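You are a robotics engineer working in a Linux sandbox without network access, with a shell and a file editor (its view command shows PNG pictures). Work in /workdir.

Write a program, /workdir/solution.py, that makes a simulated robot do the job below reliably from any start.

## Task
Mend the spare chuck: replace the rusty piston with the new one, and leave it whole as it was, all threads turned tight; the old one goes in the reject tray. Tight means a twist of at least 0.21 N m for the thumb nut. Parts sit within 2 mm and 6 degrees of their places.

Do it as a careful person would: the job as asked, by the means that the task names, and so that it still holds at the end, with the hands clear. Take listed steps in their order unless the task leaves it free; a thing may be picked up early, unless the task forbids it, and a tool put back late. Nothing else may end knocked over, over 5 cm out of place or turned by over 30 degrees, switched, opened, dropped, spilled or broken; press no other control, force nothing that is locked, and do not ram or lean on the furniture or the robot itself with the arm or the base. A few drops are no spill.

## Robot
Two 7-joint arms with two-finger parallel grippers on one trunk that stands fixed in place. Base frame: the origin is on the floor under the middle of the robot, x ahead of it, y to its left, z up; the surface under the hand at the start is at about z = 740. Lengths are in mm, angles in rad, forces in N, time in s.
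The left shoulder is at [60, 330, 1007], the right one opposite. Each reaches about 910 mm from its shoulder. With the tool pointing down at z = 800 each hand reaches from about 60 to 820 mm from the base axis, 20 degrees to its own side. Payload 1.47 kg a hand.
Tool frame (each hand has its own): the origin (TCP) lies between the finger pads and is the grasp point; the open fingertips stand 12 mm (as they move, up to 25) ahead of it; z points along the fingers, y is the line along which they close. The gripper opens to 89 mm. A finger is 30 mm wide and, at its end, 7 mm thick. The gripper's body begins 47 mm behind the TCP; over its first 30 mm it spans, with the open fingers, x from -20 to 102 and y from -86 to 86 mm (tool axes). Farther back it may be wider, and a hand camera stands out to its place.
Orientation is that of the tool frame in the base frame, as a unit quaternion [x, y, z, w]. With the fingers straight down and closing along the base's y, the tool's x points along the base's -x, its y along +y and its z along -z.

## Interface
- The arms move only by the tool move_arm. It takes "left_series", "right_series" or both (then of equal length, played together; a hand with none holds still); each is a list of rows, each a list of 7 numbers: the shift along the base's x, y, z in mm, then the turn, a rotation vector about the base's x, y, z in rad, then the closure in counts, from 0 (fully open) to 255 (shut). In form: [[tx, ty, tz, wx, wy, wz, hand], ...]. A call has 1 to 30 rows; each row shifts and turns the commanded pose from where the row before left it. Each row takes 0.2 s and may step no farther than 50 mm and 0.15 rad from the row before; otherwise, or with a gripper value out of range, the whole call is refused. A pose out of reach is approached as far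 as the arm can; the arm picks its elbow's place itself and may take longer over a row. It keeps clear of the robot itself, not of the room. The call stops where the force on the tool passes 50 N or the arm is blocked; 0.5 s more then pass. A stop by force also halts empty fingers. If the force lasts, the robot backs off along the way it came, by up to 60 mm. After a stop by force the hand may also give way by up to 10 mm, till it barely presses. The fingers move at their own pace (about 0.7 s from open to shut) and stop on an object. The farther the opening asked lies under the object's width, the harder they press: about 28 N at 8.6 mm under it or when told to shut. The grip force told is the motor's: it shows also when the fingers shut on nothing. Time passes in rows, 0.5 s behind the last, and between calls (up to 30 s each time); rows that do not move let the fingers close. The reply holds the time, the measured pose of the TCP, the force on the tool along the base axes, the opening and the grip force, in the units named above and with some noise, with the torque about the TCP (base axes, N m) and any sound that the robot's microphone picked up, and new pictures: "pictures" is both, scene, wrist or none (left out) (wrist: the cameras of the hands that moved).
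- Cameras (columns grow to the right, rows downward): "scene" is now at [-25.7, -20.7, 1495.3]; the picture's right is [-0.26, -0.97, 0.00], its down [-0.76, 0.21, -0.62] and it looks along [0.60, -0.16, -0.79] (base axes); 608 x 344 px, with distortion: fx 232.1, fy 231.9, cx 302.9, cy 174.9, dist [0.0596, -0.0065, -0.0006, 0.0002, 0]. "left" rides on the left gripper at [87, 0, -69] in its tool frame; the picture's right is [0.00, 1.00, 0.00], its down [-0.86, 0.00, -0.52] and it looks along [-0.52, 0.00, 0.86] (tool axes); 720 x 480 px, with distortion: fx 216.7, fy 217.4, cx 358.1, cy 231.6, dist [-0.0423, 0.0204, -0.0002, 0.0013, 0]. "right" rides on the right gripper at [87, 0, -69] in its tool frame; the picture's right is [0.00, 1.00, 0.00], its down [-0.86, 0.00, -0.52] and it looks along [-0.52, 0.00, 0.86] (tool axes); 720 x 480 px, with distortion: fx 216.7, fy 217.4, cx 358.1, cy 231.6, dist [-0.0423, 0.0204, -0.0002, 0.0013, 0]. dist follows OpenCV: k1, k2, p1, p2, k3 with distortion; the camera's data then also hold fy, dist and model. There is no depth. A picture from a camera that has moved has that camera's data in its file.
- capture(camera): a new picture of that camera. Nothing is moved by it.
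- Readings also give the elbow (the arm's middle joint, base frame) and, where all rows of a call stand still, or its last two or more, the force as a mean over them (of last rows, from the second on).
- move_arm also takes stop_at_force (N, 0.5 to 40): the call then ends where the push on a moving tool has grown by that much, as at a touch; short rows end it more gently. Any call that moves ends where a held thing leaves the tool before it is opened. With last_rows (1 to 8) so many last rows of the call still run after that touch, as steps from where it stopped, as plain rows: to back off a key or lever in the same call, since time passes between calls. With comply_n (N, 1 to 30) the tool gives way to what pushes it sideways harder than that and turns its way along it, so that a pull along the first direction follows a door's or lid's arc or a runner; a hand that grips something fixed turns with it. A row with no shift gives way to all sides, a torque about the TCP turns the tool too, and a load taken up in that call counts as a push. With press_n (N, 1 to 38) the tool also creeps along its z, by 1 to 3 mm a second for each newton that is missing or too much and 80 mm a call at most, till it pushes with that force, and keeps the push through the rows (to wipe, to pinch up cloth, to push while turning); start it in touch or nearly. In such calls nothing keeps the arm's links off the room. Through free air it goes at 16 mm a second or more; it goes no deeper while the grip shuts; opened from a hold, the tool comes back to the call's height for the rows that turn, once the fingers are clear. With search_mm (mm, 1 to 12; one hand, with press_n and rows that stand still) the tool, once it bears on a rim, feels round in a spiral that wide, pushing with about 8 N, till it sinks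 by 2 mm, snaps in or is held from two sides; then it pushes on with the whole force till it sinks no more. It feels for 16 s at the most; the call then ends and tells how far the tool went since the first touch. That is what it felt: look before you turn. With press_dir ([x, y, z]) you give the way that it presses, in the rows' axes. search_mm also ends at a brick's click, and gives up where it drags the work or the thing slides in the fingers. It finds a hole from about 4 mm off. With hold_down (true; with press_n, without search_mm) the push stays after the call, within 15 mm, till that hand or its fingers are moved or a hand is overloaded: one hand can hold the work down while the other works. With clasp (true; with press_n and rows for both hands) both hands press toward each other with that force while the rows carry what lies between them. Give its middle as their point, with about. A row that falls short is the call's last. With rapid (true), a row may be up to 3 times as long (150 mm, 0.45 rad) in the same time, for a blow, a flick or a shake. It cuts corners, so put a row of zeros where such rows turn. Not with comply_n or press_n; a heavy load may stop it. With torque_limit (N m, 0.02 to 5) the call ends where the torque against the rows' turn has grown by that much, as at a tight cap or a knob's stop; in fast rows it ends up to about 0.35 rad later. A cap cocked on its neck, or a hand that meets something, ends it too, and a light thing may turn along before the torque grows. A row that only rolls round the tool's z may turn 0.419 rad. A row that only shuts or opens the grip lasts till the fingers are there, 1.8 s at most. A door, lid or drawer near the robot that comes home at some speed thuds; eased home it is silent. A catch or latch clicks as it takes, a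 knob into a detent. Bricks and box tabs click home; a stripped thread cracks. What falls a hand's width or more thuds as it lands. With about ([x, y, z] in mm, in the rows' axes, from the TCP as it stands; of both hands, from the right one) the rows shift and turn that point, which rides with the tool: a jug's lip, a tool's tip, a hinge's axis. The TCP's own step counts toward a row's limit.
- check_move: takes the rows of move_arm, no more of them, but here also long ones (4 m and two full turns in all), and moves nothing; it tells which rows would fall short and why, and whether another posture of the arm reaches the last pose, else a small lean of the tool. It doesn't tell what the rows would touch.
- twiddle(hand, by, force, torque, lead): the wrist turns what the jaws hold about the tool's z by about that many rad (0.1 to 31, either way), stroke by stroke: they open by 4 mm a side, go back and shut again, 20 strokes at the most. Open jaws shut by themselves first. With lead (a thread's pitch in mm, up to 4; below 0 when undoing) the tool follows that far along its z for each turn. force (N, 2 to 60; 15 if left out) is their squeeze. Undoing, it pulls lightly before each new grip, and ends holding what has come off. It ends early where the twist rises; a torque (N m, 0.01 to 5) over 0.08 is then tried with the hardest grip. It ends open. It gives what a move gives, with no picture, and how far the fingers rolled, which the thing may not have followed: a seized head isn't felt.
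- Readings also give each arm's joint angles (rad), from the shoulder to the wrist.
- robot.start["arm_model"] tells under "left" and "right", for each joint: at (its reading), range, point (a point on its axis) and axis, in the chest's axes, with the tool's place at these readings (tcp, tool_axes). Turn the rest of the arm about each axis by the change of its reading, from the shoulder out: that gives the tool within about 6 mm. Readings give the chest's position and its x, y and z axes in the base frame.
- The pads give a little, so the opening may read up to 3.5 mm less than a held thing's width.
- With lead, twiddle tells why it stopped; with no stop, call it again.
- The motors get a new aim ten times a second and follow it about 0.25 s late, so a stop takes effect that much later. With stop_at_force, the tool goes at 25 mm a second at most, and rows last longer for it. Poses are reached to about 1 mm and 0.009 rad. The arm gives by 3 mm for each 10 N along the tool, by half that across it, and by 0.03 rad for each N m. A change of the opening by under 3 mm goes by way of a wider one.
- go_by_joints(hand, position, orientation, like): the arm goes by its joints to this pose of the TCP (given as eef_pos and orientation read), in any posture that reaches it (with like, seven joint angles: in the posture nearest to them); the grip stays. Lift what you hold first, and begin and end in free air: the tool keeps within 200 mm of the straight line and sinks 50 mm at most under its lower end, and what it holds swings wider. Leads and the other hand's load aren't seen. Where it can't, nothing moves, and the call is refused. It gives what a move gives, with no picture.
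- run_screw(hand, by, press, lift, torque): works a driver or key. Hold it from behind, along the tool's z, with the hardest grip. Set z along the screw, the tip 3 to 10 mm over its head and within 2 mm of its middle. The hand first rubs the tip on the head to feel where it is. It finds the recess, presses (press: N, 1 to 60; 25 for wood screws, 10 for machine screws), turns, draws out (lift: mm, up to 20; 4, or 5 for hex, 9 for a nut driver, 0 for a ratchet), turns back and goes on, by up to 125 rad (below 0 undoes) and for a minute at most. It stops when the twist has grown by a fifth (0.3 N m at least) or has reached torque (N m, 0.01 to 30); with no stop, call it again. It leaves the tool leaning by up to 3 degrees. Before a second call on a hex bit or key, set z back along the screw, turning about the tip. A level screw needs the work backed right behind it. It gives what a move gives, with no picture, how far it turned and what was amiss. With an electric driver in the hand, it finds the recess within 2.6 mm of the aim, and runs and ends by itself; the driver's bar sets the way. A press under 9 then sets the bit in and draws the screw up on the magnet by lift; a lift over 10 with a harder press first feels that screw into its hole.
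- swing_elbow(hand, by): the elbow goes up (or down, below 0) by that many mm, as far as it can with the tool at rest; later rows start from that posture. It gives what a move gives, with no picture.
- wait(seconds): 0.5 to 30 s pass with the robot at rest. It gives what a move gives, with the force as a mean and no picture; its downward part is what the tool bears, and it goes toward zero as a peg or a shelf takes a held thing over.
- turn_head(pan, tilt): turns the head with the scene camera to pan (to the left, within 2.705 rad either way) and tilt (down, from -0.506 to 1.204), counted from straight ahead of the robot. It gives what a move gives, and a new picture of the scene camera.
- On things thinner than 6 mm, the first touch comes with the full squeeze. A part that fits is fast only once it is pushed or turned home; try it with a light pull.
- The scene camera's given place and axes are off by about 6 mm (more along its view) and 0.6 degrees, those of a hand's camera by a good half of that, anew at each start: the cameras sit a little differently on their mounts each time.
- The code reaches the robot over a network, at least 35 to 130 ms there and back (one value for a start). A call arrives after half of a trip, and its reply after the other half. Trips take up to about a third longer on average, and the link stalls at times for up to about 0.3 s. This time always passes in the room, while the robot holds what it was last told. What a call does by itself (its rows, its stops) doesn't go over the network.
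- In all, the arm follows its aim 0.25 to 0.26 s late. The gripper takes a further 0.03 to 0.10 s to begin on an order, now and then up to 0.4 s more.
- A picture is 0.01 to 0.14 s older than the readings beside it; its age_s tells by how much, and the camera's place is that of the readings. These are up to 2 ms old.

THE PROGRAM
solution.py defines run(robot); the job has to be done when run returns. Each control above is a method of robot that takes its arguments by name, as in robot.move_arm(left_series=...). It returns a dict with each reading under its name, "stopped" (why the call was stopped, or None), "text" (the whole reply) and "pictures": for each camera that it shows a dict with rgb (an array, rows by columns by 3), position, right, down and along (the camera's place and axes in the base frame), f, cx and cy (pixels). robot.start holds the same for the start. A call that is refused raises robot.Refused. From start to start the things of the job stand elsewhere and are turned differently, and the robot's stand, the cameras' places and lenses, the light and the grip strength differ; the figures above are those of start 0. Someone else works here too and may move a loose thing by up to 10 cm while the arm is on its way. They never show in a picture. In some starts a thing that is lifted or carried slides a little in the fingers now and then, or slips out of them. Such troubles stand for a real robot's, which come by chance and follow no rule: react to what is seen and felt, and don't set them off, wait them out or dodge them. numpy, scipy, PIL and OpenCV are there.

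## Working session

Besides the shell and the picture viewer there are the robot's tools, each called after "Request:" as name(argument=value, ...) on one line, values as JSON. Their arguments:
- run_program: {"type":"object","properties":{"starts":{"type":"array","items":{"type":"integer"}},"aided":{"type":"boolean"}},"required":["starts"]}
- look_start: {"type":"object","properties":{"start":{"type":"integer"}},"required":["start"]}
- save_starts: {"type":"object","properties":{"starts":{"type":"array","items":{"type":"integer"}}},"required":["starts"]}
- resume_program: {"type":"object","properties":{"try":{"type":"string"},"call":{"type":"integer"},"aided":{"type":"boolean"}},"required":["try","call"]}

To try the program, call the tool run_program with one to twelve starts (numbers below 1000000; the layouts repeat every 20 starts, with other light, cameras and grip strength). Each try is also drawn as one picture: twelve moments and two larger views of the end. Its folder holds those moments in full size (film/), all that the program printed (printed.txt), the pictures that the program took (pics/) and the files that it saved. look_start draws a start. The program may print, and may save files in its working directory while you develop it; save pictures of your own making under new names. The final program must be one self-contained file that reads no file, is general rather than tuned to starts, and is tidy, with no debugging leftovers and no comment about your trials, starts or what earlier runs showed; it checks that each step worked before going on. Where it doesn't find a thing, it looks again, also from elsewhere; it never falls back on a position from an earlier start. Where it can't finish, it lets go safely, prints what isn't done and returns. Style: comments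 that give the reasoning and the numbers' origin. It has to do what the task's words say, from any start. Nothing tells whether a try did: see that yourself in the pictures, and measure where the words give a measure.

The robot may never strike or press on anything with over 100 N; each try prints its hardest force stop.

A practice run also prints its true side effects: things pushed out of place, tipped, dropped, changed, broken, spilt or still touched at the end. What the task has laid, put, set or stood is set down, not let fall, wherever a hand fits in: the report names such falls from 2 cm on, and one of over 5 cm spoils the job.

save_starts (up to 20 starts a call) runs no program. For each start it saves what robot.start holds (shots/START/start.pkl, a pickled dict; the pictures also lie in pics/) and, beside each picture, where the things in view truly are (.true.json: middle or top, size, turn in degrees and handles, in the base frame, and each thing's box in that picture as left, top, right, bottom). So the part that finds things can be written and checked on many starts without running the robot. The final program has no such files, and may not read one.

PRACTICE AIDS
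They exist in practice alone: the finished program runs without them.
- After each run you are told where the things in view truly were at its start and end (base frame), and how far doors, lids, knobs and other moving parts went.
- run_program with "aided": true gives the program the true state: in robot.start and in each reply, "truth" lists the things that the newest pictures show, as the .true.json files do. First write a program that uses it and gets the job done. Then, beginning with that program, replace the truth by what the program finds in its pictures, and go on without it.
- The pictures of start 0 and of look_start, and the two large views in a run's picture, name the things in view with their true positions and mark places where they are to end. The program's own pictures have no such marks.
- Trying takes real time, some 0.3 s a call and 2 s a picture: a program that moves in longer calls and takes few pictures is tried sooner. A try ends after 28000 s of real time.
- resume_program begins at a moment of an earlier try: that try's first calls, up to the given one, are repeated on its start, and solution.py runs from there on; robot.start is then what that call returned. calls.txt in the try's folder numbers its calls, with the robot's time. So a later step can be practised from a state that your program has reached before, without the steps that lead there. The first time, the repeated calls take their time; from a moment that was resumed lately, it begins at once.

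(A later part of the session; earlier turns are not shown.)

```bash
cd /workdir && cat dev/src/60_mechanic.py dev/src/70_run.py
```

```text
# ---------------------------------------------------------------------------
# The work
# ---------------------------------------------------------------------------

# Heights of the TCP over the table. At NEAR the fingertips pass over the chuck (69 mm) with a finger's
# breadth to spare; from FAR the hand camera sees most of the table.
NEAR, FAR = 112, 240
# Parts are carried just over the tallest loose thing (47 mm), so that one that slips doesn't fall far.
CARRY = 55
# The task asks for 0.21 N m. The torque reading is good to about 0.02, and the pads slip from about 0.35.
TWIST_AIMED, TWIST_ENOUGH = 0.32, 0.25


class Mechanic:
    """Does the steps with one arm at a time; the other stands aside."""

    def __init__(self, robot, bench):
        self.robot, self.bench = robot, bench
        self.arms = [Arm(robot, "left"), Arm(robot, "right")]
        self.wide_views = self.look_around()
        # The part being carried, the grip chosen for it, its pose in the tool frame, and how well it showed there.
        self.held, self.chosen_grip, self.in_hand, self.grip_score = None, None, None, 0

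    @property
    def arm(self):
        return self.arms[0]

    # Moving

    def travel(self, target):
        """Up, across at the lowest height that clears everything by 8 mm, and down to the target."""
        arm, here = self.arm, self.arm.tool
        load = Assembly([(hand_shape(arm.opening), np.eye(4))] + ([(self.held.shape, self.in_hand)] if self.held else []))
        others = self.bench.others(self.held)
        hang = max(tool[2, 3] - carried(tool, load.rims)[:, 2].min() for tool in (here, target))
        for z in TABLE + CARRY + hang + np.arange(0, 250, 5):
            start, end = (raised(tool, max(z - tool[2, 3], 0)) for tool in (here, target))
            if all(self.bench.has_room(load, tool, others, 8) for tool in arm.way(start, end, 12)):
                break
        else:
            raise Setback("there is no free way for the hand")
        stride = 20 if self.held else 40
        climb = [raised(here, h) for h in np.arange(0, start[2, 3] - here[2, 3], stride)[1:]] + [start]
        descent = [raised(end, -h) for h in np.arange(0, end[2, 3] - target[2, 3], stride)] + [target]
        arrived = arm.follow(climb + arm.way(start, end, stride) + descent)
        self.check_hold()
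        if not arrived:
            raise Setback("the hand did not get where it was sent")

    def lower(self, target, stride):
        """Goes down till something bears, slowly for the last 5 mm; tells how far over the target that was."""
        height = self.arm.tool[2, 3] - target[2, 3]
        # 5 N is twice the heaviest part's weight, and more than a part that fits rubs on its way in.
        self.arm.play(rising(min(5 - height, 0), stride) + rising(-min(height, 5) - 6, 1.2), stop_at_force=5)
        self.check_hold()
        return self.arm.tool[2, 3] - target[2, 3]

    def withdraw(self):
        """Lets go of whatever is between the fingers, rises clear of it, and opens wide for the camera."""
        arm = self.arm
        if arm.reading("grip_force") > 3:
            arm.set_fingers(arm.opening + 14)
        self.held = None
        arm.play(rising(max(TABLE + NEAR - arm.tool[2, 3], 0), 15))
        arm.set_fingers(FULLY_OPEN)

    def check_hold(self):
        # The pads give by up to 3.5 mm.
        if self.held and self.arm.opening < self.held.width - 5:
            part, self.held = self.held, None
            part.pose, part.lost = self.arm.tool @ self.in_hand, True
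            raise Setback(f"the {part.name} slipped out of the fingers")

    # Looking

    def look_around(self):
        """Yields pictures of the table: those at hand first, then ones by the head with the arms aside."""
        start = self.robot.start
        yield [Picture(data, opening=start.get(f"{name}_opening")) for name, data in start["pictures"].items()]
        for pan in cycle((0, 0.5, -0.5)):
            for arm in self.arms:
                arm.stand_aside()
            yield [Picture(self.robot.turn_head(pan=pan, tilt=0.9)["pictures"]["scene"])]

    def view(self, point, height, wrist):
        tool = self.arm.pointing_down(np.r_[point[:2], TABLE + height], wrist)
        while not self.bench.has_room(hand_shape(FULLY_OPEN), tool, self.bench.others(), 15):
            tool = self.arm.pointing_down(tool[:3, 3] + (-10, 0, 5), wrist)
        self.travel(tool)
        return self.arm.look()

    def overview(self, point):
        """Three pictures from before the point, far enough apart to see past the fingers and the chuck."""
        return [self.view(point + (-70, y * self.arm.outward, 0), FAR, -2.45 * self.arm.outward) for y in (130, -130, 0)]

    def circle(self, points):
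        """Close pictures from over these points, each from another side."""
        wrists = np.linspace(1, -1, len(points)) * np.copysign(2.2, self.arm.wrist)
        return [self.view(point, NEAR + 8, wrist) for point, wrist in zip(points, wrists)]

    def calibrate_camera(self, overview):
        """Also brings all known poses into line with this arm's own readings."""
        bench = self.bench
        close = self.circle(carried(bench.body.pose, [(50, 0, 0), (-50, 0, 0)] * 2))
        mount, fit = calibrate(bench.chuck(), overview[-1:] + close, bench.body.pose)
        if fit.score < GOOD_FIT:
            raise Setback("the close pictures of the chuck don't agree")
        self.arm.mount, change = mount, fit.pose @ inv(bench.body.pose)
        for thing in bench.known():
            thing.is_at(change @ thing.pose)
        for picture in overview:
            picture.set_mount(mount)

    def survey(self):
        bench = self.bench
        bench.find_chuck(next(self.wide_views))
        self.arms.sort(key=lambda arm: norm(bench.body.pose[:3, 3] - arm.shoulder))
        self.arms[1].stand_aside()
        pictures = self.overview(bench.body.pose[:3, 3])
        bench.find_chuck(pictures)
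        self.calibrate_camera(pictures)
        for thing in (bench.tray, bench.new):
            bench.measure(thing, pictures, bench.sightings(thing, pictures))
        bench.map_clutter(pictures)

    def look_at(self, thing, picture=None):
        if not self.bench.measure(thing, [picture or self.arm.look()], [thing.pose]):
            raise Setback(f"the {thing.name} is not where it was expected")

    def search(self, thing):
        """Looks from afar for where the thing may be, then closely from three sides for how it lies there."""
        bench = self.bench
        last = bench.body.pose if thing.pose is None else thing.pose
        for shift in [(0, 0, 0), (-120, 200, 0), (-120, -200, 0)]:
            pictures = self.overview(last[:3, 3] + shift)
            for place in bench.sightings(thing, pictures)[:3] + [pose((*last[:2, 3], TABLE))]:
                if bench.recognise(thing, self.circle([place[:3, 3]] * 3), place):
                    bench.map_clutter(pictures)
                    return
        raise Setback(f"the {thing.name} is nowhere to be seen")

    def look_in_hand(self, picture):
        """Notes if the part has slid; between the pads it can only shift along them and tip about their axis."""
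        part, tool = self.held, self.arm.tool
        expected = tool @ self.in_hand
        behind = self.bench.others(part)
        fit = fit_pose(part.shape, [picture], [expected], (0, 1, 1), (0, 0, 0), 3, behind)
        # One picture tells distance poorly, so the part is taken to have slid only where that plainly shows.
        if fit.score < 0.8 * self.grip_score or abs(fit.pose[2, 3] - expected[2, 3]) > 0.8:
            pivot = pose((0, 0, part.grip_height))
            guesses = [raised(expected, -drop) @ pivot @ pose(turn=(0, tip, 0)) @ inv(pivot)
                       for drop, tip in product((0, 4, 8), (0, -0.15, 0.15))]
            slid = fit_pose(part.shape, [picture], guesses, (3, 1, 3), (0, 0.1, 0), 7, behind)
            fit = max(fit, slid, key=lambda f: f.score)
        if fit.score > 0.6 * self.grip_score:
            self.in_hand = inv(tool) @ fit.pose

    # Picking up and putting down

    def pick_up(self, part, places):
        bench = self.bench
        arm, part.pose, grip = choose_grip(bench, self.arms, part, places)
        if arm is not self.arm:
            self.arm.stand_aside()
            self.arms.reverse()
            self.calibrate_camera(self.overview(bench.body.pose[:3, 3]))
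        target = part.pose @ grip
        self.travel(raised(target, max(TABLE + NEAR - target[2, 3], 35)))
        self.look_at(part)
        target = part.pose @ grip
        arm.set_fingers(part.loose_opening)
        arm.follow([raised(target, arm.tool[2, 3] - target[2, 3])])
        arm.play(rising(target[2, 3] - arm.tool[2, 3], 5), stop_at_force=5)
        if arm.tool[2, 3] > target[2, 3] + 3:
            part.lost = True
            raise Setback(f"the fingers met something over the {part.name}")
        arm.settle(target)
        self.grip(part)
        # It still rests on its support, which fixes its height: now one picture tells how it is held.
        fit = bench.refit(part, [arm.look()], [part.pose], reach=3)
        self.chosen_grip, self.in_hand, self.grip_score = grip, inv(arm.tool) @ fit.pose, fit.score
        if bench.is_on_stud(part):
            self.unscrew(part)
        self.held = part
        height = (arm.tool @ self.in_hand)[2, 3] - TABLE
        if bench.off_seat(part)[0] < 5 and arm.play(rising(max(part.entry + 3 - height, 0), 4), stop_at_force=20):
            self.check_hold()
            self.held, part.lost = None, True
            raise Setback(f"the {part.name} sticks")

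    def grip(self, part, squeeze=10):
        """The force grows with the mm asked under the part's width, and is full (28 N) from about 9."""
        self.arm.set_fingers(part.width - squeeze)
        if abs(self.arm.opening - part.width) > 4:
            part.lost = True
            raise Setback(f"the fingers did not close on the {part.name}")

    def carry_over(self, places, height):
        """Holds the part over the handiest of the places; gives that place and a picture from there."""
        place = handiest(self.bench, self.arm, self.held, places, self.chosen_grip)
        if place is None:
            raise Setback(f"the {self.held.name} needs another grip")
        self.travel(raised(place, TABLE + height - place[2, 3]) @ inv(self.in_hand))
        picture = self.arm.look()
        self.check_hold()
        self.look_in_hand(picture)
        return place, picture

    def set_down(self, place):
        over = self.lower(place @ inv(self.in_hand), 5)
        if over > 7:
            self.bench.bare[norm(MAP - place[:2, 3], axis=2) < 40] = False
            raise Setback(f"something is in the way under the {self.held.name}")
        self.let_go(place)

    def let_go(self, place):
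        part = self.held
        part.is_at(place)
        self.withdraw()
        if tilt_of(place) > 0.01:
            part.lost = True
            raise Setback(f"the {part.name} could not be set down quite upright")
        self.look_at(part)

    def park(self):
        part = self.held
        parking = self.bench.parking_place(part)
        for tilt in SET_DOWN_TILTS:
            places = tipped_at(part, parking, tilt)
            if handiest(self.bench, self.arm, part, places, self.chosen_grip) is not None:
                break
        self.set_down(self.carry_over(places, CARRY)[0])

    def line_up(self, places):
        """Holds the part just over its seat; gives the seat and the tool's pose with the part on it."""
        bench, part = self.bench, self.held
        seat, picture = self.carry_over(places, part.entry + 9)
        # The arm's readings are off by up to 1 mm, depending on its posture. Part and chuck are measured
        # in the same picture, so that this drops out.
        fit = fit_pose(bench.chuck(part), [picture], [bench.body.pose], (1, 1, 0), (0, 0, 0.005), 3,
                       Assembly([(part.shape, self.arm.tool @ self.in_hand)]))
        if fit.score > GOOD_FIT:
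            seat = fit.pose @ inv(bench.body.pose) @ seat
        if tilt_of(self.chosen_grip @ self.in_hand) > 0.1:
            raise Setback(f"the {part.name} has tipped in the fingers")
        target = seat @ inv(self.in_hand)
        self.arm.settle(raised(target, TABLE + part.entry + 3 - seat[2, 3]))
        return seat, target

    def feel_in(self):
        """For a part that bears on the rim of its hole: lets the arm feel round for the way in."""
        self.arm.play([STILL] * 5, press_n=8, search_mm=3, press_dir=[0, 0, -1])
        self.check_hold()

    # The nuts

    def regrip(self, nut, wrist, squeeze=10):
        self.arm.set_fingers(nut.width + 10)
        self.arm.roll_to(wrist)
        self.grip(nut, squeeze)

    def comes_off(self):
        """Pulls lightly. Over 5 mm a nut that is still on its thread would hold back with 15 N."""
        height = self.arm.tool[2, 3]
        held_back = self.arm.play(rising(5, 1), stop_at_force=5)
        if held_back:
            self.arm.play(rising(height - self.arm.tool[2, 3], 1))
        return not held_back

    def unscrew(self, nut):
        """Nearly a whole turn a stroke, the hand rising with the thread; ends holding the nut."""
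        thread = nut.entry - (nut.pose[2, 3] - TABLE)
        while not (thread < THREAD_PITCH and self.comes_off()):
            if thread < -2 * THREAD_PITCH:
                nut.lost = True
                raise Setback("a thumb nut does not come off")
            if self.arm.wrist > -2:
                self.regrip(nut, -WRIST_END)
            thread -= (WRIST_END - self.arm.wrist) / (2 * np.pi) * THREAD_PITCH
            self.arm.roll_to(WRIST_END, THREAD_PITCH)

    def screw_on(self, nut, seat, target):
        arm = self.arm
        if norm(self.in_hand[:2, 3]) > 1.5 or tilt_of(self.in_hand @ DOWN) > 0.03:
            raise Setback("the thumb nut is held off the wrist's axis")
        self.lower(raised(target, nut.entry - nut.seat[2, 3]), 1.2)
        turns = (arm.wrist + WRIST_END) / (2 * np.pi)
        arm.roll_to(-WRIST_END, THREAD_PITCH, torque_limit=0.2)
        if self.comes_off():
            self.check_hold()
            raise Setback("the thumb nut did not take the thread")
        self.held, nut.pose, nut.lost = None, seat, True
        needed = (nut.entry - nut.seat[2, 3]) / THREAD_PITCH
        while turns < needed + 3:
            # A fast stroke stops 0.35 rad late; a light grip slips then and spares the thread.
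            self.regrip(nut, WRIST_END, squeeze=6)
            stiff = arm.roll_to(-WRIST_END, THREAD_PITCH * (turns < needed), torque_limit=0.12)
            turns += (WRIST_END - arm.wrist) / (2 * np.pi)
            if (stiff or turns > needed) and self.tighten(nut):
                if turns < needed - 1:
                    raise Setback("the thumb nut binds before it is down")
                return
        raise Setback("the thumb nut does not get tight")

    def tighten(self, nut):
        """Turns on in small steps with the full grip, reading the twist after each; tells whether it is enough."""
        arm = self.arm
        arm.set_fingers(nut.width + 10)
        arm.roll_to(0.5)
        unloaded = arm.twist()
        self.grip(nut)
        twists = [0]
        while twists[-1] < TWIST_AIMED and len(twists) < 12:
            arm.play(divided(np.array([0, 0, 0, 0, 0, -0.08]), 1, 0.03))
            twists.append(arm.twist() - unloaded)
        return twists[-1] > TWIST_ENOUGH

    # The steps

    def take_off(self, part):
        self.pick_up(part, turned_about(part, self.bench.parking_place(part)))
        self.park()

    def reject(self, part):
        tray = self.bench.tray
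        # Anywhere on the tray's floor that leaves 12 mm to its walls; the middle comes first.
        places = [at for x, y in product((0, -35, 35), (0, -15, 15))
                  for at in turned_about(part, tray.pose @ pose((x, y, TRAY_FLOOR)))]
        self.pick_up(part, places)
        place, picture = self.carry_over(places, CARRY)
        self.look_at(tray, picture)
        self.set_down(place)

    def put_on(self, part):
        bench = self.bench
        places = turned_about(part, bench.body.pose @ part.seat)
        self.pick_up(part, places)
        if part in bench.nuts:
            # The wrist starts wound up, so that the first stroke gets the nut well onto its thread.
            seat, target = self.line_up([at for at in places if self.arm.angles(at @ self.chosen_grip)[1] > 2.3])
            self.screw_on(part, seat, target)
        else:
            seat, target = self.line_up(places)
            if self.lower(target, 2) > 3:
                self.feel_in()
                if self.lower(target, 2) > 3:
                    raise Setback(f"the {part.name} does not go home")
        self.let_go(seat)
        if not bench.is_seated(part):
            part.lost = True
            raise Setback(f"the {part.name} is not on its seat")

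    def recover(self):
        """Frees the hand: what it still holds is set down on the table."""
        try:
            if self.held:
                self.park()
        finally:
            if not self.held:
                self.withdraw()

    def find_lost_things(self):
        for thing in (self.bench.tray, *self.bench.parts):
            if thing.lost:
                self.search(thing)


ATTEMPTS = 8


def run(robot):
    bench = Bench()
    mechanic = Mechanic(robot, bench)
    steps = [("find the chuck", mechanic.survey)]
    steps += [(f"take off the {part.name}", partial(mechanic.take_off, part))
              for part in (*bench.nuts, bench.cover, bench.spring)]
    steps += [("put the rusty piston in the reject tray", partial(mechanic.reject, bench.rusty))]
    steps += [(f"put on the {part.name}", partial(mechanic.put_on, part))
              for part in (bench.new, bench.spring, bench.cover, *bench.nuts)]
    for done, (_, step) in enumerate(steps):
        for attempt in range(ATTEMPTS):
            try:
                if attempt:
                    mechanic.recover()
                if done:
                    mechanic.find_lost_things()
                step()
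                break
            except (Setback, robot.Refused) as setback:
                print(f"Setback: {setback}.")
        else:
            print("Not done: " + "; ".join(name for name, _ in steps[done:]) + ".")
            return
    mechanic.arm.stand_aside()
    print("The chuck is mended and the rusty piston is in the reject tray.")
```

```bash
cd /workdir && cat dev/dbg.py dev/build.sh dev/ed.py dev/h.py dev/vf.py
```

```text
# ===== development wrappers =====
import pickle, time, traceback, os
np.set_printoptions(precision=2, suppress=True, linewidth=200)
_LOG = open('log.txt', 'a', buffering=1)
_G = dict(n=0, pic=0, depth=0, t=0, m=None, truth=None)
def log(*a):
    print(f"[{_G['n']:4d} {_G['t']:6.1f}]" + '  ' * _G['depth'], *a, file=_LOG)
def _p(T):
    return f"({T[0,3]:.1f},{T[1,3]:.1f},{T[2,3]:.1f} tilt {np.degrees(tilt_of(T)):.1f} yaw {np.degrees(yaw_of(T)):.1f})"
def _s(v):
    if isinstance(v, np.ndarray): return _p(v) if v.shape == (4, 4) else str(v)
    if isinstance(v, Thing): return v.name
    if isinstance(v, Arm): return v.side
    if isinstance(v, Picture): return f"pic{v.n}"
    if isinstance(v, Fit): return f"fit {v.score:.2f} {_p(v.pose)}"
    if isinstance(v, (list, tuple)): return '[' + ','.join(_s(x) for x in v[:3]) + (f',..{len(v)}' if len(v) > 3 else '') + ']' if len(v) < 9 else f'[{_s(v[0])}..{len(v)}]'
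    if isinstance(v, (float, np.floating)): return f"{v:.3f}"
    return str(v)[:40]
class _Robot:
    def __init__(s, r): s._r = r; s.start = r.start; s.Refused = r.Refused
    def __getattr__(s, name):
        def call(**k):
            _G['n'] += 1
            r = getattr(s._r, name)(**k)
            _G['t'] = r.get('time', _G['t'])
            if r.get('pictures'): _G['truth'] = r.get('truth')
            if name == 'move_arm':
                h = 'left' if 'left_series' in k else 'right'; rows = np.array(k[h + '_series'])
                ex = {a: b for a, b in r.items() if not a.startswith(('left', 'right', 'chest', 'head', 'stopped')) and a not in ('text', 'pictures', 'truth', 'time', 'taken')}
                log('.', h[0], len(rows), rows[:, :6].sum(0), {a: b for a, b in k.items() if 'series' not in a} or '', '->', r[h + '_eef_pos'], 'F', r.get(h + '_mean force', r[h + '_wrist_force']), 'M', r[h + '_moment'], 'op', r[h + '_opening'], r[h + '_grip_force'], 'J7', r[h + '_joint angles'][6], (r['stopped'] or '')[:150], ex or '')
            else: log('.', name, r['text'][:150].replace('\n', ' '))
            return r
        return call
def _wrap(owner, name, enter=False):
    f = owner[name] if isinstance(owner, dict) else getattr(owner, name)
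    def g(*a, **k):
        args = ' '.join(_s(x) for x in a if not isinstance(x, (Mechanic, Bench, Shape)))
        if enter: log('>', name, args)
        _G['depth'] += 1; t = time.process_time()
        try: r = f(*a, **k)
        finally: _G['depth'] -= 1
        t = time.process_time() - t
        if r is not None or not enter: log('<', name, '' if enter else args, '=', _s(r), f'cpu {t:.1f}' if t > 1.5 else '')
        return r
    if isinstance(owner, dict): owner[name] = g
    else: setattr(owner, name, g)
for _n in ('survey search pick_up carry_over set_down let_go park line_up feel_in comes_off unscrew screw_on tighten take_off reject put_on recover lower travel').split():
    if hasattr(Mechanic, _n): _wrap(Mechanic, _n, True)
for _n in ('sightings', 'recognise', 'parking_place'): _wrap(Bench, _n)
_wrap(Arm, 'twist'); _wrap(Arm, 'settle', True)
for _n in ('calibrate', 'choose_grip'): _wrap(globals(), _n)
_pi = Picture.__init__
def _init(s, data, mount=np.eye(4), opening=None):
    _pi(s, data, mount, opening); _G['pic'] += 1; s.n = _G['pic']; s.truth = _G['truth']
    d = dict(data); d['rgb'] = cv2.imencode('.png', np.asarray(d['rgb']))[1]
    pickle.dump(dict(pic=d, opening=opening, truth=_G['truth'], call=_G['n']), open(f'p{s.n}.pkl', 'wb'))
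Picture.__init__ = _init
_fp = fit_pose
_FITS = []
def fit_pose(shape, pictures, guesses, shift, turn, reach=7, behind=None):
    guesses = list(guesses); r = _fp(shape, pictures, guesses, shift, turn, reach, behind)
    nm = lambda sh: [k for k, v in globals().items() if v is sh][0]
    members = [(nm(sh), at) for sh, at in shape.members] if isinstance(shape, Assembly) else [(nm(shape), np.eye(4))]
    _FITS.append(dict(members=members, pics=[(p.n, inv(p.given) @ p.camera) for p in pictures], pose=r.pose, score=r.score, guess=guesses[0]))
    pickle.dump(_FITS, open('fits.pkl', 'wb'))
    log(f'FIT{len(_FITS)-1}', members[0][0], len(members), _s(pictures), len(guesses), f'score {r.score:.2f}', _p(r.pose), 'moved', (inv(guesses[0]) @ r.pose)[:3, 3])
    return r
_li = Mechanic.look_in_hand
def _look(s, p):
    a = s.in_hand; _li(s, p); log('IN HAND', s.held.name, _p(DOWN @ a), '->', _p(DOWN @ s.in_hand))
Mechanic.look_in_hand = _look
_si = Setback.__init__
def _sb(s, *a): _si(s, *a); log('SETBACK', *a)
Setback.__init__ = _sb
_run = run
def run(robot):
    try: _run(_Robot(robot))
    except Exception:
        log(traceback.format_exc()); print(traceback.format_exc()[-700:])
#!/bin/bash
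# build.sh [extra dev files appended]
cd /workdir
cat dev/src/*.py > dev/final.py
cat dev/final.py "$@" > solution.py
python3 -m py_compile solution.py && wc -l dev/final.py
def sub(f,a,b):
    import glob
    f=glob.glob(f'/workdir/dev/src/{f}*')[0] if '/' not in f else f
    s=open(f).read(); assert s.count(a)==1,(f,a[:80],s.count(a)); open(f,'w').write(s.replace(a,b))
import sys,pickle,glob,time,json
for f in sorted(glob.glob('/workdir/dev/src/*.py')): exec(compile(open(f).read(),f,'exec'))
from PIL import Image
np.set_printoptions(precision=2,suppress=True,linewidth=160)
def load(f,mount=np.eye(4),h='left'):
    d=pickle.load(open(f,'rb')); P=Picture(d['pic'],mount,d['state'][h+'_opening'] if 'state' in d else None); P.d=d; P.rgb=d['pic']['rgb']
    T=d['truth'] if isinstance(d['truth'],list) else d['truth']['things']; P.T={t['name']:t for t in T if 'centre' in t}; return P
def draw(P,shape,T,sc=3,box=None,pad=15):
    tc=inv(P.camera)@T; pts,_=shape.edges(inv(tc)[:3,3]); px=P.pixels(carried(tc,pts))
    if box is None: box=[*np.maximum(px.min(0)-pad,0).astype(int),*(px.max(0)+pad).astype(int)]
    x0,y0,x1,y1=box; a=(255*(P.rgb/255.)**0.7).astype(np.uint8); a=np.where((cv2.Canny(P.clear*255,50,50)>0)[...,None],np.uint8([255,0,255]),a)
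    a=cv2.resize(a[y0:y1,x0:x1],None,fx=sc,fy=sc,interpolation=cv2.INTER_CUBIC)
    for u in px: cv2.circle(a,(int(round((u[0]-x0+.5)*sc-.5)),int(round((u[1]-y0+.5)*sc-.5))),1,(0,255,0),-1)
    return np.ascontiguousarray(a[::-1,::-1])
def sheet(ims,cols,out='pics/a.png'):
    h=max(a.shape[0] for a in ims); w=max(a.shape[1] for a in ims); M=np.zeros((h*((len(ims)+cols-1)//cols),w*cols,3),np.uint8)
    for i,a in enumerate(ims): M[i//cols*h:i//cols*h+a.shape[0],i%cols*w:i%cols*w+a.shape[1]]=a
    Image.fromarray(M).save(out)
def truth(s):
    T={}
    for f in glob.glob(f'shots/{s%20}/pics/*.true.json'):
        for t in json.load(open(f))['things']:
            if 'centre' in t: T[t['name']]=np.array(t['centre'])
    return T
# vf.py run fit... : overlay of fits
exec(open('/workdir/dev/h.py').read())
def lp(run,n,mount=np.eye(4)):
    d=pickle.load(open(f'{run}/p{n}.pkl','rb')); d['pic']['rgb']=cv2.imdecode(d['pic']['rgb'],-1)
    P=Picture(d['pic'],mount,d['opening']); P.rgb=d['pic']['rgb']; P.truth=d['truth']; return P
def getfit(run,i):
    f=pickle.load(open(f'{run}/fits.pkl','rb'))[i]
    sh=Assembly([(globals()[n],at) for n,at in f['members']]) if len(f['members'])>1 else globals()[f['members'][0][0]]
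    return f,sh,[lp(run,n,m) for n,m in f['pics']]
if __name__=='__main__':
    ims=[]
    for a in sys.argv[1:]:
        if '_' in a: run='runs/'+a; continue
        f,sh,Ps=getfit(run,int(a))
        for P in Ps:
            im=draw(P,sh,f['pose'],4,pad=25); k=min(1,500/max(im.shape[:2])); im=cv2.resize(im,None,fx=k,fy=k,interpolation=cv2.INTER_AREA)
            cv2.putText(im,f"{run[5:]} {a} {f['score']:.2f}",(3,14),0,.5,(255,255,0),1); ims.append(im)
        T=P.truth
        if T:
            T=[t for t in (T if isinstance(T,list) else T['things']) if 'centre' in t]
            c=carried(f['pose'],(0,0,sh.rims[:,2].max()/2))
            if T:
                t=min(T,key=lambda t:norm(t['centre']-c)); print(a,c,round(np.degrees(tilt_of(f['pose'])),1),'| truth',t['name'],t['centre'],t['tilt'],t['foot_top_z'])
    sheet(ims,min(4,len(ims)))
```

```bash
cd /workdir && ls runs | tail -20; ls runs/011_start0 | head -20; grep -v '\] *\. ' runs/011_start0/log.txt | grep -v 'travel\|settle' | cut -c1-190 | head -150; nproc; free -g
```

```text
003_start0
004_start0
005_start0
006_start0
007_start0
008_start0
009_start1
009_start11
009_start13
009_start14
009_start2
009_start3
009_start4
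009_start5
009_start6
009_start7
009_start8
009_start9
010_start0
011_start0
calls.txt
film
film.png
fits.pkl
log.txt
p1.pkl
p10.pkl
p11.pkl
p12.pkl
p13.pkl
p14.pkl
p15.pkl
p16.pkl
p17.pkl
p18.pkl
p19.pkl
p2.pkl
p20.pkl
p21.pkl
p22.pkl
[   0    0.0] > survey 
[   0    0.0]   FIT0 BODY 6 [pic1] 9 score 0.52 (601.8,7.2,743.8 tilt 0.0 yaw 90.1) moved [17.7  -4.79  3.76]
[   7   15.1]   FIT1 BODY 6 [pic4] 9 score 0.58 (609.0,-1.8,739.9 tilt 0.0 yaw 89.8) moved [  8.69 -11.96  -0.15]
[  15   32.4]     FIT2 BODY 6 [pic6] 9 score 0.63 (608.4,-1.9,740.3 tilt 0.6 yaw 89.7) moved [  8.57 -11.39   0.27]
[  15   32.4]     FIT3 BODY 6 [pic7] 9 score 0.60 (608.7,-1.3,738.8 tilt 0.2 yaw 89.9) moved [  9.16 -11.68  -1.16]
[  15   32.4]     FIT4 BODY 6 [pic8] 9 score 0.41 (608.5,4.0,741.5 tilt 0.8 yaw 89.8) moved [ 14.48 -11.48   1.54]
[  15   32.4]     FIT5 BODY 6 [pic9] 9 score 0.60 (611.5,2.3,739.0 tilt 0.3 yaw 89.7) moved [ 12.83 -14.49  -1.  ]
[  15   32.4]     FIT6 BODY 6 [pic10] 9 score 0.61 (612.5,-0.6,738.6 tilt 0.4 yaw 89.7) moved [  9.93 -15.52  -1.4 ]
[  15   32.4]   < calibrate [pic6,pic7,pic8,..5] (605.0,-2.5,740.0 tilt 0.0 yaw 90.0) = [(2.1,1.1,-0.2 tilt 0.1 yaw -0.1),fit 0.59 (610.3,0.4,740.0 tilt 0.0 yaw 89.9)] cpu 8.4
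[  15   32.4]   < sightings reject tray [pic4,pic5,pic6] = [(590.0,-252.5,740.0 tilt 0.0 yaw 90.0),(615.0,647.5,740.0 tilt 0.0 yaw 30.0),(727.5,647.5,740.0 tilt 0.0 yaw 30.0)] 
[  15   32.4]   FIT7 TRAY 1 [pic4,pic5,pic6] 3 score 0.60 (584.5,-249.3,740.0 tilt 0.0 yaw 90.2) moved [3.18 5.46 0.  ]
[  15   32.4]   < sightings new piston [pic4,pic5,pic6] = [(527.5,-95.0,740.0 tilt 0.0 yaw 0.0),(997.5,525.0,740.0 tilt 0.0 yaw 0.0),(962.5,-650.0,740.0 tilt 0.0 yaw 0.0),..8] 
[  15   32.4]   FIT8 PISTON 1 [pic4,pic5,pic6] 8 score 0.68 (527.5,-98.5,740.0 tilt 0.0 yaw 0.0) moved [ 0.03 -3.51  0.  ]
[  15   32.4] > take_off thumb nut
[  15   32.4]   < parking_place thumb nut = (490.0,0.0,740.0 tilt 0.0 yaw 89.9) 
[  15   32.4]   > pick_up thumb nut [(490.0,0.0,740.0 tilt 0.0 yaw 89.9)..36]
[  15   32.4]     < choose_grip [right,left] thumb nut [(490.0,0.0,740.0 tilt 0.0 yaw 89.9)..36] = [right,(610.2,-59.6,790.0 tilt 0.0 yaw 79.9),(-0.0,0.0,28.9 tilt 180.0 yaw 180.0)] 
[  17   44.9]     FIT9 NUT 1 [pic11] 1 score 0.68 (609.6,-59.3,790.0 tilt 0.0 yaw 79.9) moved [0.24 0.6  0.  ]
[  25   53.2]     FIT10 NUT 1 [pic12] 1 score 0.58 (610.0,-59.2,790.0 tilt 0.0 yaw 79.9) moved [ 0.15 -0.39  0.  ]
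[  25   53.2]     > unscrew thumb nut
[  49  104.4]       > comes_off 
[  51  106.7]       < comes_off  = False 
[  55  115.5]       > comes_off 
[  56  117.3]       < comes_off  = True 
[  57  118.1]   > park 
[  57  118.1]     < parking_place thumb nut = (490.0,0.0,740.0 tilt 0.0 yaw 79.9) 
[  57  118.1]     > carry_over [(490.0,0.0,740.0 tilt 0.0 yaw 79.9)..36] 55
[  59  121.9]       FIT11 NUT 1 [pic13] 1 score 0.65 (491.0,2.0,796.4 tilt 0.2 yaw -20.2) moved [0.   0.52 0.01]
[  59  121.9]       IN HAND thumb nut (0.5,0.2,-29.5 tilt 0.1 yaw 0.4) -> (0.5,0.7,-29.5 tilt 0.1 yaw 0.4)
[  59  121.9]     < carry_over  = [(490.0,0.0,740.0 tilt 0.0 yaw -20.1),pic13] 
[  59  121.9]     > set_down (490.0,0.0,740.0 tilt 0.0 yaw -20.1)
[  59  121.9]       > lower (489.2,-0.4,769.5 tilt 179.9 yaw 159.4) 5
[  60  126.1]       < lower  = 0.013 
[  60  126.1]       > let_go (490.0,0.0,740.0 tilt 0.0 yaw -20.1)
[  64  131.0]         FIT12 NUT 1 [pic14] 1 score 0.61 (489.3,1.8,740.0 tilt 0.0 yaw -20.1) moved [-1.23  1.45 -0.  ]
[  64  131.0] > take_off thumb nut
[  64  131.0]   < parking_place thumb nut = (510.0,70.0,740.0 tilt 0.0 yaw 89.9) 
[  64  131.0]   > pick_up thumb nut [(510.0,70.0,740.0 tilt 0.0 yaw 89.9)..36]
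[  64  131.0]     < choose_grip [right,left] thumb nut [(510.0,70.0,740.0 tilt 0.0 yaw 89.9)..36] = [right,(610.5,60.4,790.0 tilt 0.0 yaw -20.1),(-0.0,0.0,28.9 tilt 180.0 yaw 180.0)] 
[  66  134.3]     FIT13 NUT 1 [pic15] 1 score 0.62 (610.9,60.8,790.0 tilt 0.0 yaw -20.1) moved [ 0.28  0.53 -0.  ]
[  71  140.4]     FIT14 NUT 1 [pic16] 1 score 0.73 (610.9,60.7,790.0 tilt 0.0 yaw -20.1) moved [-0.03 -0.05 -0.  ]
[  71  140.4]     > unscrew thumb nut
[  95  195.6]       > comes_off 
[  97  198.1]       < comes_off  = False 
[ 101  207.2]       > comes_off 
[ 102  209.0]       < comes_off  = True 
[ 103  209.8]   > park 
[ 103  209.8]     < parking_place thumb nut = (510.0,70.0,740.0 tilt 0.0 yaw -20.1) 
[ 103  209.8]     > carry_over [(510.0,70.0,740.0 tilt 0.0 yaw -20.1)..36] 55
[ 105  213.4]       FIT15 NUT 1 [pic17] 1 score 0.57 (510.6,70.5,794.8 tilt 0.1 yaw -9.9) moved [-0.   -0.12 -0.67]
[ 105  213.4]       FIT16 NUT 1 [pic17] 9 score 0.74 (512.2,70.3,791.9 tilt 1.9 yaw -9.9) moved [ 1.64 -0.03 -3.58]
[ 105  213.4]       IN HAND thumb nut (-0.3,1.3,-28.6 tilt 0.3 yaw 0.0) -> (1.4,1.2,-32.2 tilt 1.5 yaw 0.0)
[ 105  213.4]     < carry_over  = [(510.0,70.0,740.0 tilt 0.0 yaw -10.1),pic17] 
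[ 105  213.4]     > set_down (510.0,70.0,740.0 tilt 0.0 yaw -10.1)
[ 105  213.4]       > lower (507.6,69.3,772.1 tilt 178.5 yaw 169.9) 5
[ 106  217.6]       < lower  = -1.224 
[ 106  217.6]       > let_go (510.0,70.0,740.0 tilt 0.0 yaw -10.1)
[ 110  222.7]         FIT17 NUT 1 [pic18] 1 score 0.60 (510.5,69.7,740.0 tilt 0.0 yaw -10.1) moved [ 0.58 -0.22 -0.  ]
[ 110  222.7] > take_off cover
[ 110  222.7]   < parking_place cover = (410.0,30.0,740.0 tilt 0.0 yaw 89.9) 
[ 110  222.7]   > pick_up cover [(410.0,30.0,740.0 tilt 0.0 yaw 89.9),(410.0,30.0,740.0 tilt 0.0 yaw -90.1)]
[ 110  222.7]       < parking_place cover = (410.0,30.0,740.0 tilt 0.0 yaw 89.9) 
[ 110  222.7]     < choose_grip [right,left] cover [(410.0,30.0,740.0 tilt 0.0 yaw 89.9),(410.0,30.0,740.0 tilt 0.0 yaw -90.1)] = [right,(610.3,0.4,780.0 tilt 0.0 yaw 89.9),(-0.0,0.0,24.2 ti
[ 112  228.2]     FIT18 COVER 1 [pic19] 1 score 0.68 (610.4,0.3,780.0 tilt 0.0 yaw 89.4) moved [-0.04 -0.06 -0.  ]
[ 118  235.5]     FIT19 COVER 1 [pic20] 1 score 0.58 (610.2,0.6,780.0 tilt 0.0 yaw 89.8) moved [0.24 0.19 0.  ]
[ 119  237.8]   > park 
[ 119  237.8]     < parking_place cover = (410.0,10.0,740.0 tilt 0.0 yaw 89.4) 
[ 119  237.8]     > carry_over [(410.0,10.0,740.0 tilt 0.0 yaw 89.4),(410.0,10.0,740.0 tilt 0.0 yaw -90.6)] 55
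[ 121  242.7]       FIT20 COVER 1 [pic21] 1 score 0.57 (410.3,9.6,795.5 tilt 0.1 yaw 89.5) moved [ 0.   -0.2  -0.21]
[ 121  242.7]       IN HAND cover (-0.2,0.1,-24.0 tilt 0.3 yaw 0.4) -> (-0.2,-0.1,-24.2 tilt 0.3 yaw 0.4)
[ 121  242.7]     < carry_over  = [(410.0,10.0,740.0 tilt 0.0 yaw 89.4),pic21] 
[ 121  242.7]     > set_down (410.0,10.0,740.0 tilt 0.0 yaw 89.4)
[ 121  242.7]       > lower (410.0,10.2,764.2 tilt 179.7 yaw -91.0) 5
[ 122  247.1]       < lower  = -0.005 
[ 122  247.1]       > let_go (410.0,10.0,740.0 tilt 0.0 yaw 89.4)
[ 126  251.9]         FIT21 COVER 1 [pic22] 1 score 0.73 (411.1,10.4,740.0 tilt 0.0 yaw 89.2) moved [ 0.38 -1.12  0.  ]
[ 126  251.9] > take_off spring pack
[ 126  251.9]   < parking_place spring pack = (520.0,140.0,740.0 tilt 0.0 yaw 89.9) 
[ 126  251.9]   > pick_up spring pack [(520.0,140.0,740.0 tilt 0.0 yaw 89.9)..36]
[ 126  251.9]       < parking_place spring pack = (520.0,140.0,740.0 tilt 0.0 yaw 89.9) 
[ 126  251.9]     < choose_grip [right,left] spring pack [(520.0,140.0,740.0 tilt 0.0 yaw 89.9)..36] = [right,(610.3,0.4,772.0 tilt 0.0 yaw 89.9),(-0.0,0.0,35.7 tilt 180.0 yaw 180.0)] 
[ 128  255.8]     FIT22 SPRING 1 [pic23] 1 score 0.71 (610.4,0.5,772.0 tilt 0.0 yaw 89.9) moved [ 0.14 -0.12  0.  ]
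[ 134  263.1]     FIT23 SPRING 1 [pic24] 1 score 0.71 (610.8,0.5,772.0 tilt 0.0 yaw 89.9) moved [-0.06 -0.37  0.  ]
[ 135  265.7]   > park 
[ 135  265.7]     < parking_place spring pack = (520.0,140.0,740.0 tilt 0.0 yaw 89.9) 
[ 135  265.7]     > carry_over [(520.0,140.0,740.0 tilt 0.0 yaw 89.9)..36] 55
[ 137  270.3]       FIT24 SPRING 1 [pic25] 1 score 0.77 (520.8,140.4,794.4 tilt 0.1 yaw 99.5) moved [-0.   -0.21 -0.39]
[ 137  270.3]       IN HAND spring pack (-0.2,-0.2,-36.1 tilt 0.1 yaw -0.3) -> (-0.2,-0.4,-36.5 tilt 0.1 yaw -0.3)
[ 137  270.3]     < carry_over  = [(520.0,140.0,740.0 tilt 0.0 yaw 99.9),pic25] 
[ 137  270.3]     > set_down (520.0,140.0,740.0 tilt 0.0 yaw 99.9)
[ 137  270.3]       > lower (519.7,140.1,776.5 tilt 179.9 yaw -79.8) 5
[ 138  275.0]       < lower  = -0.187 
[ 138  275.0]       > let_go (520.0,140.0,740.0 tilt 0.0 yaw 99.9)
[ 142  280.4]         FIT25 SPRING 1 [pic26] 1 score 0.76 (520.8,140.0,740.0 tilt 0.0 yaw 99.9) moved [-0.16 -0.74  0.  ]
[ 142  280.4] > reject rusty piston
[ 142  280.4]   > pick_up rusty piston [(584.5,-249.3,744.0 tilt 0.0 yaw 90.2)..324]
[ 142  280.4]       < parking_place rusty piston = (450.0,-130.0,740.0 tilt 0.0 yaw 89.9) 
[ 142  280.4]     < choose_grip [right,left] rusty piston [(584.5,-249.3,744.0 tilt 0.0 yaw 90.2)..324] = [right,(610.3,0.4,760.0 tilt 0.0 yaw 89.9),(-0.0,0.0,48.4 tilt 180.0 yaw 180.0)] 
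[ 144  283.9]     FIT26 PISTON 1 [pic27] 1 score 0.50 (610.8,-1.1,760.0 tilt 0.0 yaw 89.9) moved [-1.43 -0.5  -0.  ]
[ 151  291.8]     FIT27 PISTON 1 [pic28] 1 score 0.55 (610.6,-0.3,760.0 tilt 0.0 yaw 89.9) moved [ 0.72  0.18 -0.  ]
[ 152  293.6]   > carry_over [(584.5,-249.3,744.0 tilt 0.0 yaw 90.2)..324] 55
[ 154  299.2]     FIT28 PISTON 1 [pic29] 1 score 0.36 (568.4,-283.7,795.8 tilt 0.2 yaw 60.7) moved [-0.   -0.08 -0.12]
[ 154  299.2]     FIT29 PISTON 1 [pic29] 9 score 0.62 (570.5,-279.3,793.4 tilt 11.6 yaw 60.7) moved [ 4.88  0.32 -2.5 ]
[ 154  299.2]     IN HAND rusty piston (-0.1,-0.0,-49.1 tilt 0.2 yaw 0.3) -> (4.8,0.3,-51.6 tilt 11.6 yaw 0.3)
[ 154  299.2]   < carry_over  = [(569.7,-284.4,744.0 tilt 0.0 yaw 60.2),pic29] 
[ 154  299.2]   FIT30 TRAY 1 [pic29] 1 score 0.63 (584.6,-250.1,740.0 tilt 0.0 yaw 90.0) moved [-0.76 -0.03  0.  ]
[ 154  299.2]   > set_down (569.7,-284.4,744.0 tilt 0.0 yaw 60.2)
[ 154  299.2]     > lower (572.7,-279.6,795.5 tilt 168.4 yaw -120.1) 5
[ 155  304.1]     < lower  = -2.224 
[ 155  304.1]     > let_go (569.7,-284.4,744.0 tilt 0.0 yaw 60.2)
[ 159  308.6]       FIT31 PISTON 1 [pic30] 1 score 0.58 (568.8,-283.0,744.0 tilt 0.0 yaw 60.2) moved [ 0.78  1.4  -0.  ]
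[ 159  308.6] > put_on new piston
[ 159  308.6]   > pick_up new piston [(610.3,0.4,760.0 tilt 0.0 yaw 89.9)..36]
[ 159  308.6]       < parking_place new piston = (470.0,-130.0,740.0 tilt 0.0 yaw 0.0) 
[ 159  308.6]     < choose_grip [right,left] new piston [(610.3,0.4,760.0 tilt 0.0 yaw 89.9)..36] = [right,(527.5,-98.5,740.0 tilt 0.0 yaw 80.0),(-0.0,0.0,48.4 tilt 180.0 yaw 180.0)] 
[ 161  312.0]     FIT32 PISTON 1 [pic31] 1 score 0.63 (527.8,-99.1,740.0 tilt 0.0 yaw 80.0) moved [-0.5  -0.38 -0.  ]
[ 172  324.2]     FIT33 PISTON 1 [pic32] 1 score 0.58 (527.1,-98.8,740.0 tilt 0.0 yaw 80.0) moved [0.16 0.72 0.  ]
[ 172  324.2]   > line_up [(610.3,0.4,760.0 tilt 0.0 yaw 89.9)..36]
[ 172  324.2]     > carry_over [(610.3,0.4,760.0 tilt 0.0 yaw 89.9)..36] 49
[ 174  328.5]       FIT34 PISTON 1 [pic33] 1 score 0.46 (611.9,0.7,788.7 tilt 0.0 yaw 89.7) moved [-0.   -0.65 -0.35]
[ 174  328.5]       IN HAND new piston (-0.3,0.2,-48.7 tilt 0.0 yaw -0.0) -> (-0.3,-0.4,-49.1 tilt 0.0 yaw -0.0)
[ 174  328.5]     < carry_over  = [(610.3,0.4,760.0 tilt 0.0 yaw 89.9),pic33] 
[ 174  328.5]     FIT35 BODY 1 [pic33] 1 score 0.56 (610.1,0.6,740.0 tilt 0.0 yaw 89.8) moved [ 0.21  0.21 -0.  ]
[ 177  330.9]   < line_up  = [(610.1,0.6,760.0 tilt 0.0 yaw 89.8),(609.7,0.9,809.1 tilt 180.0 yaw -90.2)] 
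[ 177  330.9]   > lower (609.7,0.9,809.1 tilt 180.0 yaw -90.2) 2
[ 178  335.0]   < lower  = -0.252 
[ 178  335.0]   > let_go (610.1,0.6,760.0 tilt 0.0 yaw 89.8)
[ 182  339.5]     FIT36 PISTON 1 [pic34] 1 score 0.48 (610.2,2.8,760.0 tilt 0.0 yaw 89.8) moved [ 2.18 -0.07  0.  ]
[ 182  339.5]   SETBACK the new piston is not on its seat
[ 182  339.5] > recover 
[ 184  341.1] > search new piston
[ 190  353.5]   < sightings new piston [pic35,pic36,pic37] = [(997.5,537.5,740.0 tilt 0.0 yaw 0.0),(962.5,-650.0,740.0 tilt 0.0 yaw 0.0),(822.5,-650.0,740.0 tilt 0.0 yaw 0.0),..8] 
[ 196  364.4]     < sightings new piston [pic38,pic39,pic40] = [(250.0,112.5,740.0 tilt 0.0 yaw 0.0),(777.5,-55.0,740.0 tilt 0.0 yaw 0.0),(255.0,335.0,740.0 tilt 0.0 yaw 0.0),..8] 
[ 196  364.4]     FIT37 PISTON 1 [pic38,pic39,pic40] 17 score 0.00 (997.5,537.5,740.0 tilt 0.0 yaw 0.0) moved [0. 0. 0.]
[ 196  364.4]     FIT38 PISTON 1 [pic38,pic39,pic40] 1 score 0.00 (997.5,537.5,740.0 tilt 0.0 yaw 0.0) moved [0. 0. 0.]
[ 196  364.4]   < recognise new piston [pic38,pic39,pic40] (997.5,537.5,740.0 tilt 0.0 yaw 0.0) = False 
[ 202  378.2]     < sightings new piston [pic41,pic42,pic43] = [(952.5,-460.0,740.0 tilt 0.0 yaw 0.0),(417.5,-580.0,740.0 tilt 0.0 yaw 0.0),(432.5,-540.0,740.0 tilt 0.0 yaw 0.0),..5] 
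[ 202  378.2]     FIT39 PISTON 1 [pic41,pic42,pic43] 17 score 0.28 (956.8,-657.0,762.1 tilt 103.4 yaw -89.9) moved [-5.75 -6.97 22.06]
[ 202  378.2]   < recognise new piston [pic41,pic42,pic43] (962.5,-650.0,740.0 tilt 0.0 yaw 0.0) = False 
[ 208  389.4] Traceback (most recent call last):
  File "solution.py", line 1358, in run
    try: _run(_Robot(robot))
         ~~~~^^^^^^^^^^^^^^^
  File "solution.py", line 1270, in run
    mechanic.find_lost_things()
    ~~~~~~~~~~~~~~~~~~~~~~~~~^^
  File "solution.py", line 1249, in find_lost_things
    self.search(thing)
    ~~~~~~~~~~~^^^^^^^
  File "solution.py", line 1321, in g
2
               total        used        free      shared  buff/cache   available
Mem:               3           0           3           0           0           3
Swap:              0           0           0
```

View /workdir/start0/pics/000_scene.png

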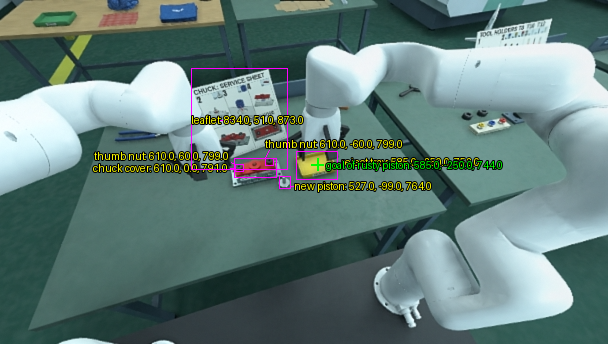

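```bash
cd /workdir && python3 dev/vf.py 011_start0 26 27 28 29 31 32 33 34 36 15 16; ls runs/009_start1/*.pkl runs/009_start2/*.pkl | tr '\n' ' '
```

```text
26 [610.83  -1.06 783.25] 0.0 | truth rusty piston [610.0, -1.0, 784.0] 0 [760.0, 807.0]
27 [610.65  -0.34 783.25] 0.0 | truth rusty piston [611.0, 0.0, 784.0] 0 [760.0, 807.0]
28 [ 568.43 -283.62  819.03] 0.2 | truth rusty piston [568.0, -283.0, 819.0] 0 [796.0, 843.0]
29 [ 568.14 -283.32  816.15] 11.6 | truth rusty piston [568.0, -283.0, 819.0] 0 [796.0, 843.0]
31 [ 568.84 -283.01  767.25] 0.0 | truth rusty piston [569.0, -283.0, 767.0] 0 [744.0, 791.0]
32 [527.82 -99.07 763.25] 0.0 | truth new piston [527.0, -99.0, 764.0] 0 [740.0, 787.0]
33 [527.14 -98.79 763.25] 0.0 | truth new piston [527.0, -99.0, 764.0] 0 [740.0, 787.0]
34 [611.94   0.66 812.  ] 0.0 | truth new piston [612.0, 0.0, 813.0] 0 [789.0, 836.0]
36 [610.19   2.76 783.25] 0.0 | truth new piston [609.0, 0.0, 784.0] 0 [760.0, 807.0]
15 [510.57  70.52 804.38] 0.1 | truth thumb nut [510.0, 69.0, 803.0] 1 [793.0, 813.0]
16 [512.48  70.28 801.47] 1.9 | truth thumb nut [510.0, 69.0, 803.0] 1 [793.0, 813.0]
runs/009_start1/snap_cal0.pkl runs/009_start1/snap_cal1.pkl runs/009_start1/snap_cal2.pkl runs/009_start1/snap_cal3.pkl runs/009_start1/snap_cal4.pkl runs/009_start1/snap_end.pkl runs/009_start1/snap_h00.pkl runs/009_start1/snap_h01.pkl runs/009_start1/snap_h02.pkl runs/009_start1/snap_h10.pkl runs/009_start1/snap_h11.pkl runs/009_start1/snap_h12.pkl runs/009_start1/snap_over.pkl runs/009_start1/snap_pv00.pkl runs/009_start1/snap_pv10.pkl runs/009_start1/snap_pv11.pkl runs/009_start1/snap_scene.pkl runs/009_start2/snap_cal0.pkl runs/009_start2/snap_cal1.pkl runs/009_start2/snap_cal2.pkl runs/009_start2/snap_cal3.pkl runs/009_start2/snap_cal4.pkl runs/009_start2/snap_end.pkl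 runs/009_start2/snap_h00.pkl runs/009_start2/snap_h01.pkl runs/009_start2/snap_h02.pkl runs/009_start2/snap_h10.pkl runs/009_start2/snap_h11.pkl runs/009_start2/snap_h12.pkl runs/009_start2/snap_over.pkl runs/009_start2/snap_pv00.pkl runs/009_start2/snap_pv10.pkl runs/009_start2/snap_scene.pkl 
```

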